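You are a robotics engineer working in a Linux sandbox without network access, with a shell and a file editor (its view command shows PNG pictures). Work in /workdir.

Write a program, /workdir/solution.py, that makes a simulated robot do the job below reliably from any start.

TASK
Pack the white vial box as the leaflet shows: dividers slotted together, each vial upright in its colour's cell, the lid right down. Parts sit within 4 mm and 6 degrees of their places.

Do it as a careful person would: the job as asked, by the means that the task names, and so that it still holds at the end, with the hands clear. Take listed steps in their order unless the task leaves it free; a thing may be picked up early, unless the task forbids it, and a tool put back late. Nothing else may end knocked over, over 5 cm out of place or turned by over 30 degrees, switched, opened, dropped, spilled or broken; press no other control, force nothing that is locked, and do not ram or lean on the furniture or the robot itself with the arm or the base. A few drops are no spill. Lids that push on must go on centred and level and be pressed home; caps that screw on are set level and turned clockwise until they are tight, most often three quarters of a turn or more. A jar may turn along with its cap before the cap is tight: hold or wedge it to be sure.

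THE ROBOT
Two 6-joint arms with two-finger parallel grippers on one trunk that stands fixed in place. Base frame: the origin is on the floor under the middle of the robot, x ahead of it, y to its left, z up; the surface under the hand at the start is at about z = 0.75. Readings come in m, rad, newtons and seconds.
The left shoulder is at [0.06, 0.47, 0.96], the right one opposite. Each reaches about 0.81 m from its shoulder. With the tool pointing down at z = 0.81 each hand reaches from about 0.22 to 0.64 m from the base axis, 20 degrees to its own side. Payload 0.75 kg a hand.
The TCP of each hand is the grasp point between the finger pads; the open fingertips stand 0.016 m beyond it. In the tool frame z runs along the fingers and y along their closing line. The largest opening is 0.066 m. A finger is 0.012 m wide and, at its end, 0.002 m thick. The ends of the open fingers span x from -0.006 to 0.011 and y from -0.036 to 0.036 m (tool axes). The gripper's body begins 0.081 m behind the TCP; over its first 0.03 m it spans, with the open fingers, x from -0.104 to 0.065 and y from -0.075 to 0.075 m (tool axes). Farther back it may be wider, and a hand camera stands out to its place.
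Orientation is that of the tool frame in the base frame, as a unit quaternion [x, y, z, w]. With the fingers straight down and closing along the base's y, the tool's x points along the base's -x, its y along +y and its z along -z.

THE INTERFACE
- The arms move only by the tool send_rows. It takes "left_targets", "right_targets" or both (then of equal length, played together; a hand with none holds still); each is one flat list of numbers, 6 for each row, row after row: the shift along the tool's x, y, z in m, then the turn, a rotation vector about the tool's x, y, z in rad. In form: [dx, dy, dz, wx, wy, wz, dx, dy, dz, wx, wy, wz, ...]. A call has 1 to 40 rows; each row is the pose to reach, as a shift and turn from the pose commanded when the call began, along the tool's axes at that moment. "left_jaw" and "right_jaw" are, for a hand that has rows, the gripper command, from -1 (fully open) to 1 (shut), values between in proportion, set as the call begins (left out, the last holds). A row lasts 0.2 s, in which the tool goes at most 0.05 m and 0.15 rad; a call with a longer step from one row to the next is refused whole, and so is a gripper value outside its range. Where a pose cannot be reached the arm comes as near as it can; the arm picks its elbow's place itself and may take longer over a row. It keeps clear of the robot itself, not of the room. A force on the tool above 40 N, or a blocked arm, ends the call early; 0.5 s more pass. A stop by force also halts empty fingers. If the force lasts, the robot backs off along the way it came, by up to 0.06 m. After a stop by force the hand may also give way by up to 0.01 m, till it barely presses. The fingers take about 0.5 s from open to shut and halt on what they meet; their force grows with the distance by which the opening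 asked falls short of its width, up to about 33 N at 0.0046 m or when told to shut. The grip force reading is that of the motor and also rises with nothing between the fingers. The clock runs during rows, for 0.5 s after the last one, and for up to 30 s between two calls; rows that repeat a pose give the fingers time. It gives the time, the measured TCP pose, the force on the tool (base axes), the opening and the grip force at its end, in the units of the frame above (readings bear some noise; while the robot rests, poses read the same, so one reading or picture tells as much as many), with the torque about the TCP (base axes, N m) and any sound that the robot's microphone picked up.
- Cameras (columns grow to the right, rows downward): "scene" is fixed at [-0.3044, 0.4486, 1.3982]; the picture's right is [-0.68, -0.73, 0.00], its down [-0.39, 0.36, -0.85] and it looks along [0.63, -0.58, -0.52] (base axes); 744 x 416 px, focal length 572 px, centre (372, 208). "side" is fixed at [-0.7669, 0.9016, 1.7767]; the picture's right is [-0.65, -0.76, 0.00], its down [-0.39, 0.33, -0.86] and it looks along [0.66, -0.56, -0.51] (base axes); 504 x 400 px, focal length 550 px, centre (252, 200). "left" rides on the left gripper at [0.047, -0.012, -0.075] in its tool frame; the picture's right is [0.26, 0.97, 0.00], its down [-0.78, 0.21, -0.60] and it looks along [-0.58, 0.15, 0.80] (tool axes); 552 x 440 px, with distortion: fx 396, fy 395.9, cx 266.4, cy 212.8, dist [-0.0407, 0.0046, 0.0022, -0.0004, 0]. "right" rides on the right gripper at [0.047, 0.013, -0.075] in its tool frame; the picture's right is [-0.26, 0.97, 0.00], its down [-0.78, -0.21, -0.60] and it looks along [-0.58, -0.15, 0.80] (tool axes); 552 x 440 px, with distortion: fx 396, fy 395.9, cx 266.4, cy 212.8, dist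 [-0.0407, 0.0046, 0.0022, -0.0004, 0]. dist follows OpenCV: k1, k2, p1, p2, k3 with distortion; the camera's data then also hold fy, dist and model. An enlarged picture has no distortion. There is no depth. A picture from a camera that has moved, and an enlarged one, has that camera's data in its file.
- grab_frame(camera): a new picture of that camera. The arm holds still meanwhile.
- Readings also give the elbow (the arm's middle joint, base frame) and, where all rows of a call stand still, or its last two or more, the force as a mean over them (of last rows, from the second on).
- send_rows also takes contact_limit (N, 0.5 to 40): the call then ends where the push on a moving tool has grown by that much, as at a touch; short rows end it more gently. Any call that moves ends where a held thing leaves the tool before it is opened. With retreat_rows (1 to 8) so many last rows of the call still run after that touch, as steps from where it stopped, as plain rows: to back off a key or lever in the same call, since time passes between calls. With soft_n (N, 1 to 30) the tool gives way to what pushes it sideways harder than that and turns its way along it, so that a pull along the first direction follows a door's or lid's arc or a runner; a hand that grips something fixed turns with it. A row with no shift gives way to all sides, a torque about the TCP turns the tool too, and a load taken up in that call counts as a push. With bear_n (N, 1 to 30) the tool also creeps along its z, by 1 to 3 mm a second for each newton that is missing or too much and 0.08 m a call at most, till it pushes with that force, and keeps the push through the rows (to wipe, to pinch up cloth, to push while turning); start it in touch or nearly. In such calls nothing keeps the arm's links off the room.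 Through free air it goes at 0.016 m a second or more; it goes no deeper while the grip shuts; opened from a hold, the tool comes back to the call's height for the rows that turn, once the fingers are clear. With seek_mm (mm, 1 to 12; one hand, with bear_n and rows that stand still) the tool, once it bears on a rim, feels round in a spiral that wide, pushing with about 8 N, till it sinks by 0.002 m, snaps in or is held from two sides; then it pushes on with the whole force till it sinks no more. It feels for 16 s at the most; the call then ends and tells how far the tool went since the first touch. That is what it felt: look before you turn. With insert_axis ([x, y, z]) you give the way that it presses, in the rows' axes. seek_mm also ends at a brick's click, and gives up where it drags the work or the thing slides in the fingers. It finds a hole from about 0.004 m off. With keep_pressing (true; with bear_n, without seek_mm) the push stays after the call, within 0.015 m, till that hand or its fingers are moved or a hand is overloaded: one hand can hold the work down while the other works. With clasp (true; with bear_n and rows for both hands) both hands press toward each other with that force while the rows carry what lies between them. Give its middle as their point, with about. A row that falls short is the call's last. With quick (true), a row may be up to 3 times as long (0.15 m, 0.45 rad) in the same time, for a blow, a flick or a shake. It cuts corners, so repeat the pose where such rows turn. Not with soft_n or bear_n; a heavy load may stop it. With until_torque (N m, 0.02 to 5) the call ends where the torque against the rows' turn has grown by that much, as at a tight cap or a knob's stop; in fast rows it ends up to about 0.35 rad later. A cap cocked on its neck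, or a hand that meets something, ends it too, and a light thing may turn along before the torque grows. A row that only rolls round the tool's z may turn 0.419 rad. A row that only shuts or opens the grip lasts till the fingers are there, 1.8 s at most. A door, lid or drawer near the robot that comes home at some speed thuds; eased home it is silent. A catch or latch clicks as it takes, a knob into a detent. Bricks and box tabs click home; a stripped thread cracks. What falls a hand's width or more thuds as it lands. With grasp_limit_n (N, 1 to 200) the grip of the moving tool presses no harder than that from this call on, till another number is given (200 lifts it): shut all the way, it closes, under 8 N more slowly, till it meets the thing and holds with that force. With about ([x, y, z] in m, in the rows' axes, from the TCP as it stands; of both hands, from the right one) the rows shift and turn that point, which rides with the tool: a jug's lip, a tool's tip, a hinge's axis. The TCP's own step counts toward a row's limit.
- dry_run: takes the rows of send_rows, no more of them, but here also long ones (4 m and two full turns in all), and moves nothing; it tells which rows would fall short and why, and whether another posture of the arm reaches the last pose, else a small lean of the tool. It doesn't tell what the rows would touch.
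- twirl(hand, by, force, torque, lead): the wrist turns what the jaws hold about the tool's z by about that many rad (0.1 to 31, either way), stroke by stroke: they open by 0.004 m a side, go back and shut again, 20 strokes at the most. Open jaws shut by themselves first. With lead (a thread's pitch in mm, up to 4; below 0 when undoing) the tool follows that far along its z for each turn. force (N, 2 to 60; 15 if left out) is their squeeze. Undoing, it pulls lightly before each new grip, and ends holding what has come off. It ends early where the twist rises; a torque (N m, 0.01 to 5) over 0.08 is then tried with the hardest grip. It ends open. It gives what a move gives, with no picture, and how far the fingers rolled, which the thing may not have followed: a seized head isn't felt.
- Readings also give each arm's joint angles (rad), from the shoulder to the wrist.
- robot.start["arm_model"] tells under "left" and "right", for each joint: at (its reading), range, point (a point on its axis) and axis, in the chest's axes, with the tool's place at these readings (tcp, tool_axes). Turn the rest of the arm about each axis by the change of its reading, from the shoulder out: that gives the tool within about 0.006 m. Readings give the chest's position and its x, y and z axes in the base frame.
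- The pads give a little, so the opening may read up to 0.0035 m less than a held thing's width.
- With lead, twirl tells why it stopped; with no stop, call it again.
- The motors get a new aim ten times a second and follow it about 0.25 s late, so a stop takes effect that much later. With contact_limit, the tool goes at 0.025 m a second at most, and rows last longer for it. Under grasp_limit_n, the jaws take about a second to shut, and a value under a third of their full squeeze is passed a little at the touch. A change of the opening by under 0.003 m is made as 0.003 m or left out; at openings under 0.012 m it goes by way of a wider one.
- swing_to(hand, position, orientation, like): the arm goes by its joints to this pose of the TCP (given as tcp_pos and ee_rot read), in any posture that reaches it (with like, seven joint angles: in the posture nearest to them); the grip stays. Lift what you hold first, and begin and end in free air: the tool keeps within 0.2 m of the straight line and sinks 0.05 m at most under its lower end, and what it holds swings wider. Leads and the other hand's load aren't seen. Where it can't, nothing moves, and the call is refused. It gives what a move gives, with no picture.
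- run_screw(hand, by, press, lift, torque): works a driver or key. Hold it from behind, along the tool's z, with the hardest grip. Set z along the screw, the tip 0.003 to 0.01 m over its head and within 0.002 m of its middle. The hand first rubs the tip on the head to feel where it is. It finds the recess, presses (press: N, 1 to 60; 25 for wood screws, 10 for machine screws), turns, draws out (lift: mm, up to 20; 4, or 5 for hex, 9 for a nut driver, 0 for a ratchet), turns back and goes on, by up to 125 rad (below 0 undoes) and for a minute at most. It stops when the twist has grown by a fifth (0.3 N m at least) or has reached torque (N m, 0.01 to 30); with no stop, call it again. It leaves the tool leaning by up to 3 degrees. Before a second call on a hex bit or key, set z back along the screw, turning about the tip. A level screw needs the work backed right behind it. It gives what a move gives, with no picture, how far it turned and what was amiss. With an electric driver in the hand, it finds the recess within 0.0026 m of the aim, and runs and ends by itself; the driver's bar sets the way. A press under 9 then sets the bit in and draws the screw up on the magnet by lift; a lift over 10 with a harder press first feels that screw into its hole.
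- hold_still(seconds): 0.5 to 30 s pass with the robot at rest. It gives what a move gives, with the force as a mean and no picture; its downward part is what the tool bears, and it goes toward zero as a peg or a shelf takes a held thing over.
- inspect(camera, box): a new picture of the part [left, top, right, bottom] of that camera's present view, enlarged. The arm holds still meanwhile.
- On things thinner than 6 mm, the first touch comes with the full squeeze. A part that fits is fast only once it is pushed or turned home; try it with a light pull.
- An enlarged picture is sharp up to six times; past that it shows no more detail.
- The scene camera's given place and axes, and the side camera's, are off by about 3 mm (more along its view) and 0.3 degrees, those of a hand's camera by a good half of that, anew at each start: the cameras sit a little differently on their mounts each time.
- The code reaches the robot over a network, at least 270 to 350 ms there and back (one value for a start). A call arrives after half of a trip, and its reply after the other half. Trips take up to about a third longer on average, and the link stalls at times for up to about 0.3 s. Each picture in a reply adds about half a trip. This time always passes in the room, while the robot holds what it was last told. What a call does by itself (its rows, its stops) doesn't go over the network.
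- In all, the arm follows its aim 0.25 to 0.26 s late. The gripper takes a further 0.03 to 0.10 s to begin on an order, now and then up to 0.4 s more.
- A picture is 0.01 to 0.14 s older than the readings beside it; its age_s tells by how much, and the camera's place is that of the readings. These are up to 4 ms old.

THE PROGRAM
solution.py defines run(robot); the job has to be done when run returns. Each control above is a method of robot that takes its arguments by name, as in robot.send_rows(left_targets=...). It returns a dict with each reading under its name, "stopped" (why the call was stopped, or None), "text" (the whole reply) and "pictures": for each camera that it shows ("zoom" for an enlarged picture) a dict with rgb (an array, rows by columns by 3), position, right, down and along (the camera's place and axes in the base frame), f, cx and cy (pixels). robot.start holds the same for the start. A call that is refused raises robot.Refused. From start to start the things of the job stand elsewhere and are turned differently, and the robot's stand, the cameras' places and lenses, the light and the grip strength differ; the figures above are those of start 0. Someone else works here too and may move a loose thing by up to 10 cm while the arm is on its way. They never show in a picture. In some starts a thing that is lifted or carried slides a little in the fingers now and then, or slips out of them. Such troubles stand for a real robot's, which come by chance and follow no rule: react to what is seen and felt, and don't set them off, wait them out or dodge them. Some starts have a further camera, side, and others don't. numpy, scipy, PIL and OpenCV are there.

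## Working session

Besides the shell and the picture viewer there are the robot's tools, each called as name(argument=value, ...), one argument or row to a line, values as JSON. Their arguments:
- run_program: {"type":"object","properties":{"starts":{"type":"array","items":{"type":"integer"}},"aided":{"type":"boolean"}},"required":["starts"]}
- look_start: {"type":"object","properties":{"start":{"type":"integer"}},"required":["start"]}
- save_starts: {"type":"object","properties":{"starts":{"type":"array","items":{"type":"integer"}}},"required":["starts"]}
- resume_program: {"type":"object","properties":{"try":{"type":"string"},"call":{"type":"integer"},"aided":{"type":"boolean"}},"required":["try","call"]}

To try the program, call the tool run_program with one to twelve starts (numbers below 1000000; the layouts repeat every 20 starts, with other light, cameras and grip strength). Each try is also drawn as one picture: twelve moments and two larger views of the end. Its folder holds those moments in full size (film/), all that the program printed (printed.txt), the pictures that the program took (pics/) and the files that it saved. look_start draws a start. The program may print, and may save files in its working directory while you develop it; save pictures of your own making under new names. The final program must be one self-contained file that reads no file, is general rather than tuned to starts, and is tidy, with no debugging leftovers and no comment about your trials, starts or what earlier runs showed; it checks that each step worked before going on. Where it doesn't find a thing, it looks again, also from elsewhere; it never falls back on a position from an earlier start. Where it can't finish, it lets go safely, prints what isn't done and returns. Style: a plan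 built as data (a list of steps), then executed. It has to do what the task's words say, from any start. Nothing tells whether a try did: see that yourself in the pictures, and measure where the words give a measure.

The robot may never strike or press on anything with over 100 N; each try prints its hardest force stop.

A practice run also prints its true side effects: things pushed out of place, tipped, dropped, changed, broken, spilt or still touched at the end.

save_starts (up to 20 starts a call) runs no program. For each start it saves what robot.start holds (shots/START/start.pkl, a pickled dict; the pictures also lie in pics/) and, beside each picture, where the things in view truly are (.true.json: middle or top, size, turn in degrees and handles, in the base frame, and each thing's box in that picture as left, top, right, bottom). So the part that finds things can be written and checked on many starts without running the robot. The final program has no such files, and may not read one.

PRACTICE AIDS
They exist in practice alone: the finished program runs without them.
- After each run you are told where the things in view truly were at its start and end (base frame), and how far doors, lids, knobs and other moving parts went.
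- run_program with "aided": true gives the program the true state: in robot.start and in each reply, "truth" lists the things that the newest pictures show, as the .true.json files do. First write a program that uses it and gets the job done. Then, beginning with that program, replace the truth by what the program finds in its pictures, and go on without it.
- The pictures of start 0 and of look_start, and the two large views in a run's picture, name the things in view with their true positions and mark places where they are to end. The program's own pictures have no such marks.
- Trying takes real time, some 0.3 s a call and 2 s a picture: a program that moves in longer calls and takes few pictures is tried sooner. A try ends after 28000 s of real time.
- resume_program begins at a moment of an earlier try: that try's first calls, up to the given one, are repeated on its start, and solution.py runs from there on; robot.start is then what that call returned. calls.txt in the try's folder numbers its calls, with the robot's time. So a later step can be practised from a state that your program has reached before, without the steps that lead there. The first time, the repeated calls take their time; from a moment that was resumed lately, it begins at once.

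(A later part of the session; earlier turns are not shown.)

```bash
cd /workdir && ls && ls runs | tail -20 && wc -l src/*.py dbg.py
```

```text
base.py
boxposes.pkl
build.py
cal1.pkl
cal1.py
cal2.py
cal3.py
dbg.py
dev.py
geo2.py
geo3.py
geo_box.py
geofit.py
kin.py
lay.py
mont.py
par.sh
pics
rep.py
runs
shots
solution.py
src
start0
t.py
t2.py
t3.py
v
x1.py
x2.py
x3.py
018_start1
018_start4
019_start0
019_start3
019_start5
020_start0
020_start3
020_start5
020_start8
021_start3
022_start3
023_start3
023_start8
024_start3
024_start5
024_start8
025_start11
025_start2
025_start3
025_start5
   83 src/10_geometry.py
  215 src/20_shapes.py
  208 src/30_vision.py
  144 src/35_finding.py
  253 src/40_arm.py
   61 src/45_calibration.py
  209 src/50_bench.py
  174 src/60_handling.py
  157 src/65_steps.py
   29 src/70_plan.py
   73 dbg.py
 1606 total
```

```bash
cd /workdir && cat src/10_geometry.py src/20_shapes.py src/30_vision.py
```

```text
import dataclasses
import functools
import itertools

import cv2
import numpy as np
from scipy.ndimage import gaussian_filter1d
from scipy.optimize import least_squares
from scipy.spatial import ConvexHull
from scipy.spatial.transform import Rotation

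MM = 0.001
DEG = np.pi / 180
UP = np.array([0.0, 0.0, 1.0])
TABLE = 0.75
OVERHEAD = TABLE + 0.1     # what is this high passes over all the things of the job
CRUISE = TABLE + 0.2       # height of a hand that looks about or waits


# ---------------------------------------------------------------- poses (4 x 4 matrices)

def pose(position=(0, 0, 0), axes=np.eye(3)):
    matrix = np.eye(4)
    matrix[:3, :3], matrix[:3, 3] = axes, position
    return matrix


def shift(x=0.0, y=0.0, z=0.0):
    return pose((x, y, z))


def turn(x=0.0, y=0.0, z=0.0):
    return pose(axes=Rotation.from_rotvec((x, y, z)).as_matrix())


def inv(matrix):
    return pose(-matrix[:3, :3].T @ matrix[:3, 3], matrix[:3, :3].T)


def from_step(step):
    return shift(*step[:3]) @ turn(*step[3:])


def to_step(matrix):
    return np.r_[matrix[:3, 3], Rotation.from_matrix(matrix[:3, :3]).as_rotvec()]


def apply(matrix, points):
    return np.asarray(points) @ matrix[:3, :3].T + matrix[:3, 3]


def unit(vectors):
    vectors = np.asarray(vectors, float)
    return vectors / np.maximum(np.linalg.norm(vectors, axis=-1, keepdims=True), 1e-12)


def square_up(axes):
    left, _, right = np.linalg.svd(axes)
    return left @ right


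def heading(matrix):
    return np.arctan2(matrix[1, 0], matrix[0, 0])


def lean(matrix):
    return np.arccos(np.clip(matrix[2, 2], -1, 1))


def levelled(matrix, height=TABLE):
    return shift(*matrix[:2, 3], height) @ turn(z=heading(matrix))


def wrap(angle, period=2 * np.pi):
    return (angle + period / 2) % period - period / 2


def spread(xy=0.0, z=0.0, tilt=0.0, yaw=0.0):
    """Doubt about a pose along and about its own axes, given in mm and degrees."""
    return np.array([xy * MM, xy * MM, z * MM, tilt * DEG, tilt * DEG, yaw * DEG])


DOWN = pose(axes=np.diag([-1.0, 1.0, -1.0]))


# ---------------------------------------------------------------- shapes of the things

class Shape:
    """Straight edges to look for, and convex solids that hide what lies behind them. Built in mm."""

    def __init__(self):
        self.edges, self.solids, self.vertices = [], [], np.zeros((0, 3))

    def line(self, start, end, bright=(0, 0, 0), kind="", facing=None):
        """An edge; bright points to its lighter side, and it counts only as seen from facing."""
        start, end = np.array(start, float) * MM, np.array(end, float) * MM
        count = max(1, round(np.linalg.norm(end - start) / (4 * MM)))
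        for k in range(count):
            self.edges.append((start + (end - start) * (k + 0.5) / count, (end - start) * 0.42 / count,
                               np.array(bright, float), np.zeros(3) if facing is None else unit(facing), kind))

    def frame(self, half_x, half_y, z, outward=0, upward=0, kind="", facing=None):
        """A level rectangle of edges; facing is (outward, upward) for each of its sides."""
        for nx, ny in ((1, 0), (-1, 0), (0, 1), (0, -1)):
            middle, along = np.array([nx * half_x, ny * half_y, z]), np.array([ny * half_x, nx * half_y, 0])
            self.line(middle - along, middle + along, (nx * outward, ny * outward, upward), kind + "xy"[ny != 0],
                      None if facing is None else (nx * facing[0], ny * facing[0], facing[1]))

    def solid(self, corners):
        hull = ConvexHull(np.array(corners, float) * MM)
        self.solids.append(np.unique(hull.equations.round(7), axis=0))
        self.vertices = np.concatenate([self.vertices, hull.points])
        self.span = np.array([self.vertices.min(0), self.vertices.max(0)])
        self.corners = np.array(list(itertools.product(*self.span.T)))

    def block(self, xs, ys, zs):
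        self.solid(list(itertools.product(xs, ys, zs)))

    def outline(self, eye):
        """Points on the edges, half the stretch that each stands for, its lighter side and its kind."""
        if not hasattr(self, "table"):
            self.table = [np.array(column) for column in zip(*self.edges)]
        points, along, bright, facing, kind = self.table
        keep = ((unit(eye - points) * facing).sum(1) > 0) | ~facing.any(1)
        return points[keep], along[keep], bright[keep], kind[keep]


class Box(Shape):
    """The open box. Its origin is under the middle of its floor, and its label looks along -y."""

    INNER, NECK, OUTER = (53, 26), (55.1, 28.1), (58, 30.9)
    FLOOR, SHOULDER, TOP, HALF = 3.1, 34, 56, OUTER
    FRAMES = ((54, 27, TOP), (*OUTER, 0))

    def __init__(self):
        super().__init__()
        (ix, iy), (nx, ny), (ox, oy), top, bevel = self.INNER, self.NECK, self.OUTER, self.TOP, self.TOP - 2.05
        self.frame(ix, iy, top, outward=1, kind="rim")
        self.frame(ix + 0.9, iy + 0.9, top, kind="rim")
        self.frame(nx, ny, bevel, kind="rim")
        self.frame(nx, ny, self.SHOULDER, outward=1, kind="neck")
        self.frame(ox, oy, self.SHOULDER, kind="outside")
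        self.frame(ox, oy, 0, kind="outside")
        self.frame(ix, iy, self.SHOULDER, upward=-1, kind="inside")
        self.frame(ix, iy, self.FLOOR, kind="inside")
        for a, b in itertools.product((1, -1), repeat=2):
            self.line((a * nx, b * ny, self.SHOULDER), (a * nx, b * ny, bevel), kind="neck")
            self.line((a * ox, b * oy, 0), (a * ox, b * oy, self.SHOULDER), kind="outside")
        for a in (1, -1):
            wall = ((0, 0), (0, top), (0.9, top), (2.1, bevel), (2.1, 0))
            self.solid([(a * (ix + out), y, z) for y in (-ny, ny) for out, z in wall])
            self.solid([(x, a * (iy + out), z) for x in (-nx, nx) for out, z in wall])
            self.block((a * ix, a * ox), (-oy, oy), (0, self.SHOULDER))
            self.block((-ox, ox), (a * iy, a * oy), (0, self.SHOULDER))
            self.line((a * 40.1, -31, 6.8), (a * 40.1, -31, 27), (a, 0, 0), "label", (0, -1, 0))
        self.line((-40.1, -31, 6.8), (40.1, -31, 6.8), (0, 0, -1), "label", (0, -1, 0))
        self.line((-40.1, -31, 27), (40.1, -31, 27), (0, 0, 1), "label", (0, -1, 0))


class Divider(Shape):
    """A card that stands on its origin, along x. The long one has slots up, a short one its slot down."""

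    HEIGHT, HALF_THICK, SLOT = 50, 1.05, 1.4

    def __init__(self, half, slots_up):
        super().__init__()
        self.half = half * MM
        top, thick, slot = self.HEIGHT, self.HALF_THICK, self.SLOT
        rim = [(half, 0), (half, top - 1.5), (half - 1.5, top)]
        for x in slots_up:
            rim += [(x + slot + 2.4, top), (x + slot, top - 3), (x + slot, 24.6),
                    (x - slot, 24.6), (x - slot, top - 3), (x - slot - 2.4, top)]
        rim += [(1.5 - half, top), (-half, top - 1.5), (-half, 0)]
        if not slots_up:
            rim += [(-slot, 0), (-slot, 25.3), (slot, 25.3), (slot, 0)]
        for (xa, za), (xb, zb) in zip(rim, rim[1:] + rim[:1]):
            upper = min(za, zb) >= top - 3
            for side in (1, -1):
                self.line((xa, side * thick, za), (xb, side * thick, zb), (0, -side * upper, upper * 0.2),
                          "top" if upper else "side")
        cuts, faces = [half + slot, *(slots_up or [0]), -half - slot], (-thick, thick)
        if slots_up:
            self.block((-half, half), faces, (0, 24.6))
        else:
            self.block((1.5 - half, half - 1.5), faces, (25.3, top))
        for right, left in zip(cuts, cuts[1:]):
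            self.block((left + slot, right - slot), faces, (0, top - 3))
            self.block((left + slot + 2.4, right - slot - 2.4), faces, (0, top))


class Holder(Shape):
    """The plate with a pair of rails for each divider: x, y and half the rails' length."""

    SEATS = ((-20, -10, 30), (-66, -75, 15.9), (0, -75, 15.9), (66, -75, 15.9))
    HALF, TOP = (100, 110), 5
    FRAMES = ((*HALF, TOP),)

    def __init__(self):
        super().__init__()
        self.frame(*self.HALF, self.TOP - 0.5, outward=1, kind="plate")
        for (x, y, half), side in itertools.product(self.SEATS, (1, -1)):
            near, far, top = y + side * 1.5, y + side * 6.4, self.TOP + 13.3
            self.block((x - half, x + half), (near, far), (self.TOP, top))
            for across, z in ((near, top), (far, top), (far, self.TOP)):
                self.line((x - half, across, z), (x + half, across, z), kind="rail")


class Stand(Shape):
    """The block with holes that the vials stand in."""

    HALF, TOP, FLOOR = (100, 60), 22, 4
    FRAMES = ((*HALF, TOP),)
    HOLES = np.array(list(itertools.product((-75, -25, 25, 75), (-32, 32)))) * MM

    def __init__(self):
        super().__init__()
        x, y = self.HALF
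        self.block((-x, x), (-y, y), (0, self.TOP))
        self.frame(x, y, self.TOP, kind="top")
        self.frame(x, y, 0, kind="foot")


class Lid(Shape):
    """The lid, with its origin in the middle of its open side."""

    HALF, TOP = (58, 30.9), 51.1
    FRAMES = ((*HALF, TOP + 4), (*HALF, 4))

    def __init__(self):
        super().__init__()
        (x, y), top = self.HALF, self.TOP
        self.block((-x, x), (-y, y), (0, top))
        self.frame(x, y, top, kind="top")
        self.frame(x, y, 0, kind="foot")
        self.frame(44.38, 20.38, top + 0.1, outward=1, kind="print", facing=(0, 1))
        self.frame(43.62, 19.62, top + 0.1, outward=-1, kind="print", facing=(0, 1))
        for a, b in itertools.product((1, -1), repeat=2):
            self.line((a * x, b * y, 0), (a * x, b * y, top), kind="corner")


class Vial(Shape):
    """A vial that stands on its origin. Its edges are rings, and its flanks as the eye sees them."""

    RADIUS, CAP, HEIGHT = 11.2, 10.25, 78
    RINGS = ((4, 78.05, -1, "cap"), (9.5, 78, 0, "cap"), (CAP, 77.1, 0, "cap"), (CAP, 69.5, 0, "cap"),
             (RADIUS, 55.8, 0, "label"), (RADIUS, 19.5, 0, "label"), (11, 1.5, 0, "foot"))
    FLANKS = ((11, (5, 9, 13, 17), "foot"), (RADIUS, range(22, 55, 4), "label"), (CAP, (72, 75), "cap"))

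    def __init__(self):
        super().__init__()
        angles = np.linspace(0, 2 * np.pi, 20, endpoint=False)
        around = np.c_[np.cos(angles), np.sin(angles), 0 * angles]
        for profile in (((11, 1), (11, 60), (8, 66)), ((self.CAP, 69.5), (self.CAP, 77.1), (9.5, 78))):
            self.solid(np.concatenate([around * radius + UP * z for radius, z in profile]))
        for (radius, z, bright, kind), out in itertools.product(self.RINGS, around):
            self.edges.append(((out * radius + UP * z) * MM, np.cross(UP, out) * radius * 0.09 * MM,
                               out * bright, np.zeros(3), kind))

    def outline(self, eye):
        flanks = []
        for (radius, heights, kind), side in itertools.product(self.FLANKS, (1, -1)):
            angle = np.arctan2(eye[1], eye[0]) + side * np.arccos(min(1, radius * MM / np.hypot(*eye[:2])))
            flanks += [(np.array([radius * np.cos(angle), radius * np.sin(angle), z]) * MM, UP * 1.5 * MM,
                        np.zeros(3), kind) for z in heights]
        return [np.concatenate([ring, flank]) for ring, flank in zip(super().outline(eye), zip(*flanks))]


class Hand(Shape):
    """The fingers at an opening and the gripper's body, in the tool frame."""

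    TIP, PAD = 15.6, 3.4

    def __init__(self, gap):
        super().__init__()
        self.fingers = []
        for side in (1, -1):
            tip, middle, root = (self.section(gap / MM, side, z) for z in (self.TIP, -20, -60))
            self.solid(tip + root)
            self.fingers.append(np.array(tip + root) * MM)
            for _ in range(3):
                self.line(tip[0], tip[1], (0, -side, 0))
            self.line(tip[0], middle[0], (-1, 0, 0))
            self.line(tip[2], middle[2], (0, side, 1))
            self.block((-30, 30), (side * (gap / MM / 2 + 3), side * (gap / MM / 2 + 42)), (-81, -43))
        self.block((-104, 30), (-75, 75), (-150, -81))

    @classmethod
    def section(cls, gap, side, z):
        """The corners of a finger's cross-section."""
        up = (cls.TIP - z) / 35
        back, front = -1.45 - 12.3 * up, 8.25 + 7 * up
        inner, outer = side * (gap / 2 + 3.3 * up), side * (gap / 2 + 2.3 + 15.4 * up)
        return [(back, inner, z), (front, inner, z), (front, outer, z), (back, outer, z)]


BOX, HOLDER, STAND, LID, VIAL = Box(), Holder(), Stand(), Lid(), Vial()
LONG, SHORT = Divider(52.5, (27, 0, -27)), Divider(25.5, ())
hand_shape = functools.cache(Hand)


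# ---------------------------------------------------------------- fitting shapes to pictures

class Body:
    """A shape at a pose. With a parent, the pose is given in the parent's frame."""

    def __init__(self, shape, place, parent=None, colour=None):
        self.shape, self.place, self.parent, self.colour = shape, place.copy(), parent, colour
        self.support, self.samples, self.variance = 0.0, 0, np.eye(6)

    def world(self):
        return self.place if self.parent is None else self.parent.world() @ self.place

    def attach(self, parent):
        """From now on it moves with the parent, or with None stands by itself."""
        self.place, self.parent = self.world() if parent is None else inv(parent.world()) @ self.world(), parent

    def corners(self):
        return apply(self.world(), self.shape.corners)

    def middle(self):
        return self.corners().mean(0)


class View:
    """A picture without distortion, taken by a camera that is mounted on a hand."""

    def __init__(self, picture, hand, mount):
        self.rgb = np.asarray(picture["rgb"])
        self.f, self.centre = picture["f"], np.array([picture["cx"], picture["cy"]]) - 0.5
        self.size = np.array(self.rgb.shape[1::-1])
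        self.hand, self.mount = hand, mount
        level = np.median(self.rgb) * 0.15 + 8
        self.tone = np.log(cv2.GaussianBlur(self.rgb.astype(np.float32), (0, 0), 0.6) + np.float32(level))

    def world(self):
        return self.hand.world() @ self.mount

    def pixels(self, points):
        local = apply(inv(self.world()), points)
        return self.f * local[..., :2] / np.maximum(local[..., 2:], 1e-3) + self.centre

    def inside(self, pixels, margin=0):
        return ((pixels >= margin) & (pixels <= self.size - 1 - margin)).all(-1)

    def on_plane(self, pixels, height):
        camera = self.world()
        rays = np.concatenate([(np.asarray(pixels) - self.centre) / self.f,
                               np.ones(np.shape(pixels)[:-1] + (1,))], -1) @ camera[:3, :3].T
        return camera[:3, 3] + rays * (height - camera[2, 3]) / np.minimum(rays[..., 2:], -1e-3)

    def flatten(self, image, frame, pitch, count):
        """The picture as it would lie on the frame's xy plane, count by count points about its origin."""
        plane = (inv(self.world()) @ frame)[:3, [0, 1, 3]]
        grid = np.array([[pitch, 0, -pitch * (count - 1) / 2], [0, pitch, -pitch * (count - 1) / 2], [0, 0, 1]])
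        lens = np.array([[self.f, 0, self.centre[0]], [0, self.f, self.centre[1]], [0, 0, 1]])
        return cv2.warpPerspective(image, lens @ plane @ grid, (count, count),
                                   flags=cv2.INTER_LINEAR | cv2.WARP_INVERSE_MAP)

    def clear(self):
        """1 where the picture shows the bench, 0 where the fingers are in the way."""
        mask = np.zeros(self.size[::-1], np.uint8)
        mask[2:-2, 2:-2] = 1
        for corners in self.hand.shape.fingers:
            hull = cv2.convexHull(self.pixels(apply(self.hand.world(), corners)).astype(np.int32))
            cv2.fillConvexPoly(mask, hull, 0)
        return cv2.erode(mask, np.ones((7, 7), np.uint8)).astype(np.float32)

    def colour(self):
        """The picture with its colour cast taken out; the bench's bright parts count as white."""
        rgb = cv2.GaussianBlur(self.rgb.astype(np.float32), (0, 0), 0.8)
        low = rgb.min(2)
        return rgb / np.median(rgb[low >= np.percentile(low, 80)], axis=0)

    def sample(self, image, pixels):
        grid = pixels.reshape(len(pixels), -1, 2).astype(np.float32)
        values = cv2.remap(image, grid[..., 0], grid[..., 1], cv2.INTER_LINEAR, borderMode=cv2.BORDER_REPLICATE)
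        return values.reshape(pixels.shape[:-1] + image.shape[2:])


def hidden(points, eye, body, margin):
    """Which of the points the body's solids, grown by the margin, hide from the eye."""
    back = inv(body.world())
    eye, rays = apply(back, eye), (points - eye) @ back[:3, :3].T
    result = np.zeros(len(points), bool)
    for planes in body.shape.solids:
        gap, rate = margin - planes[:, 3] - planes[:, :3] @ eye, rays @ planes[:, :3].T
        cut = gap / np.where(np.abs(rate) < 1e-12, 1e-12, rate)
        enter = np.where(rate < 0, cut, 0).max(1)
        leave = np.where(rate >= 0, cut, 1).min(1)
        result |= enter < np.minimum(leave, 1)
    return result


def chain(body):
    return [] if body is None else [body] + chain(body.parent)


class Probes:
    """Short scans across the edges that one body should show in one view."""

    REACH = 48

    def __init__(self, view, body, hiding, free, doubt, margin):
        camera, place = view.world(), body.world()
        eye = camera[:3, 3]
        points, along, bright, kind = body.shape.outline(apply(inv(place), eye))
        points, along, bright = apply(place, points), along @ place[:3, :3].T, bright @ place[:3, :3].T
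        keep = view.inside(view.pixels(points), 4) & (apply(inv(camera), points)[:, 2] > 0.02)
        for other in hiding:
            if keep.any() and other.shape is not None:
                keep[keep] = ~hidden(points[keep], eye, other, -0.1 * MM if other is body else margin)
        pixels = view.pixels(points)
        stretch = view.pixels(points + along) - pixels
        keep &= np.linalg.norm(stretch, axis=1) > 0.5
        points, bright, pixels, stretch, self.kind = (a[keep] for a in (points, bright, pixels, stretch, kind))
        self.view, self.body, self.points, self.pixels, self.count = view, body, points, pixels, len(points)
        if not self.count:
            return
        self.normal = unit(stretch) @ np.array([[0, 1], [-1, 0]])
        self.weight = np.clip(np.linalg.norm(stretch, axis=1) / 4, 0.2, 1)
        local = apply(inv(camera), points)
        rate = np.c_[self.normal, -(self.normal * local[:, :2]).sum(1) / local[:, 2]] * view.f / local[:, 2:]
        rate = rate @ camera[:3, :3].T
        self.jacobian = np.zeros((self.count, 6 * len(free)))
        for k, item in enumerate(free):
            if item in chain(body):
                axes, origin = item.world()[:3, :3], item.world()[:3, 3]
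                self.jacobian[:, 6 * k:6 * k + 6] = np.c_[rate @ axes, np.cross(points - origin, rate) @ axes]
        self.range = np.linalg.norm(self.jacobian * doubt, axis=1)
        self.scan(stretch, np.sign((rate * bright).sum(1)))

    def scan(self, stretch, polarity):
        """Marks the steps in tone along each scan, with their strength and exact place."""
        offsets = np.arange(-self.REACH - 2, self.REACH + 3)
        taps = np.linspace(-1, 1, 7)
        grid = (self.pixels[:, None, None] + offsets[None, :, None, None] * self.normal[:, None, None]
                + taps[None, None, :, None] * stretch[:, None, None])
        tone = self.view.sample(self.view.tone, grid)
        slopes = (tone[:, 2:] - tone[:, :-2]) / 2
        slope = slopes.mean(2)
        size = np.sqrt((slope ** 2).mean(2))
        steady = np.clip(size - 0.5 * slopes.mean(3).std(2), 0, None)
        before, middle, after = size[:, :-2], size[:, 1:-1], size[:, 2:]
        peak = (middle > before) & (middle >= after) & self.view.inside(grid[:, 2:-2, 3], 1)
        agrees = polarity[:, None] * slope[:, 1:-1].mean(2) >= 0
        strength = steady[:, 1:-1] ** 2
        self.strength = peak * np.where(agrees, 1, 0.15) * strength / (strength + 0.018 ** 2)
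        self.offset = offsets[2:-2] + np.clip((before - after) / (2 * (before - 2 * middle + after) - 1e-9), -0.5, 0.5)


def search(probes, doubt, start, tries):
    """The step that lays the scans best on edges, found by climbing from many first guesses."""
    jacobian, strength, offset, weight, reach = (np.concatenate([getattr(p, name) for p in probes])
                                                 for name in ("jacobian", "strength", "offset", "weight", "range"))
    jacobian = jacobian * doubt
    live = doubt > 0
    jacobian, start = jacobian[:, live], start[live] / doubt[live]
    count, width = strength.shape
    rows = np.arange(count)
    steps = np.random.default_rng(0).normal(size=(tries, live.sum())) * np.linspace(0, 1.3, tries)[:, None]
    widest = float(np.clip(np.median(reach) * 0.5, 1.5, 8)) if tries > 1 else 1.5
    outer = (jacobian[:, :, None] * jacobian[:, None, :]).reshape(count, -1)
    for blur in np.geomspace(widest, 0.9, 5):
        mass = gaussian_filter1d(strength, blur, axis=1, mode="constant") * blur * 2.5066
        target = gaussian_filter1d(strength * offset, blur, axis=1, mode="constant") * blur * 2.5066 / (mass + 1e-9)
        for _ in range(4):
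            at = np.clip(np.rint(steps @ jacobian.T).astype(int) + width // 2, 0, width - 1)
            pull = weight * np.minimum(mass[rows, at], 1) / (blur ** 2 * 4)
            normal = (pull @ outer).reshape(len(steps), len(start), -1) + np.eye(len(start))
            steps = np.linalg.solve(normal, ((pull * target[rows, at]) @ jacobian - start)[..., None])[..., 0]
    at = np.clip(np.rint(steps @ jacobian.T).astype(int) + width // 2, 0, width - 1)
    hits = np.minimum(mass[rows, at], 1)
    best = np.argmax(hits @ weight - 0.5 * ((steps + start) ** 2).sum(1))
    step, variance = np.zeros(len(doubt)), np.zeros((len(doubt), len(doubt)))
    step[live] = steps[best] * doubt[live]
    variance[np.ix_(live, live)] = np.linalg.inv(normal[best]) * np.outer(doubt[live], doubt[live])
    first = 0
    for probe in probes:
        probe.hits = hits[best, first:first + probe.count]
        first += probe.count
    return step, variance


def fit(views, doubts, seen=(), hiding=(), tries=48):
    """Moves each body within its doubt so that its edges, and those of the seen bodies, meet the pictures'."""
    free, seen = list(doubts), list(dict.fromkeys([*doubts, *seen]))
    first, doubt = [body.place.copy() for body in free], np.concatenate(list(doubts.values()))
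    probes = []
    for attempts, margin in ((tries, 1.5 * MM), (max(tries // 3, 1), 1.0 * MM), (1, 0.7 * MM)):
        probes = [Probes(view, body, dict.fromkeys([view.hand, *seen, *hiding]), free, doubt, margin)
                  for view in views for body in seen]
        probes = [probe for probe in probes if probe.count]
        if not probes:
            break
        gone = np.concatenate([to_step(inv(start) @ body.place) for start, body in zip(first, free)])
        step, variance = search(probes, doubt, gone, attempts)
        for k, body in enumerate(free):
            body.place = body.place @ from_step(step[6 * k:6 * k + 6])
            body.variance = variance[6 * k:6 * k + 6, 6 * k:6 * k + 6]
    for body in seen:
        own = [probe for probe in probes if probe.body is body]
        body.samples = sum(probe.weight.sum() for probe in own)
        body.support = sum(probe.hits @ probe.weight for probe in own) / max(body.samples, 1e-9)
    return probes
```

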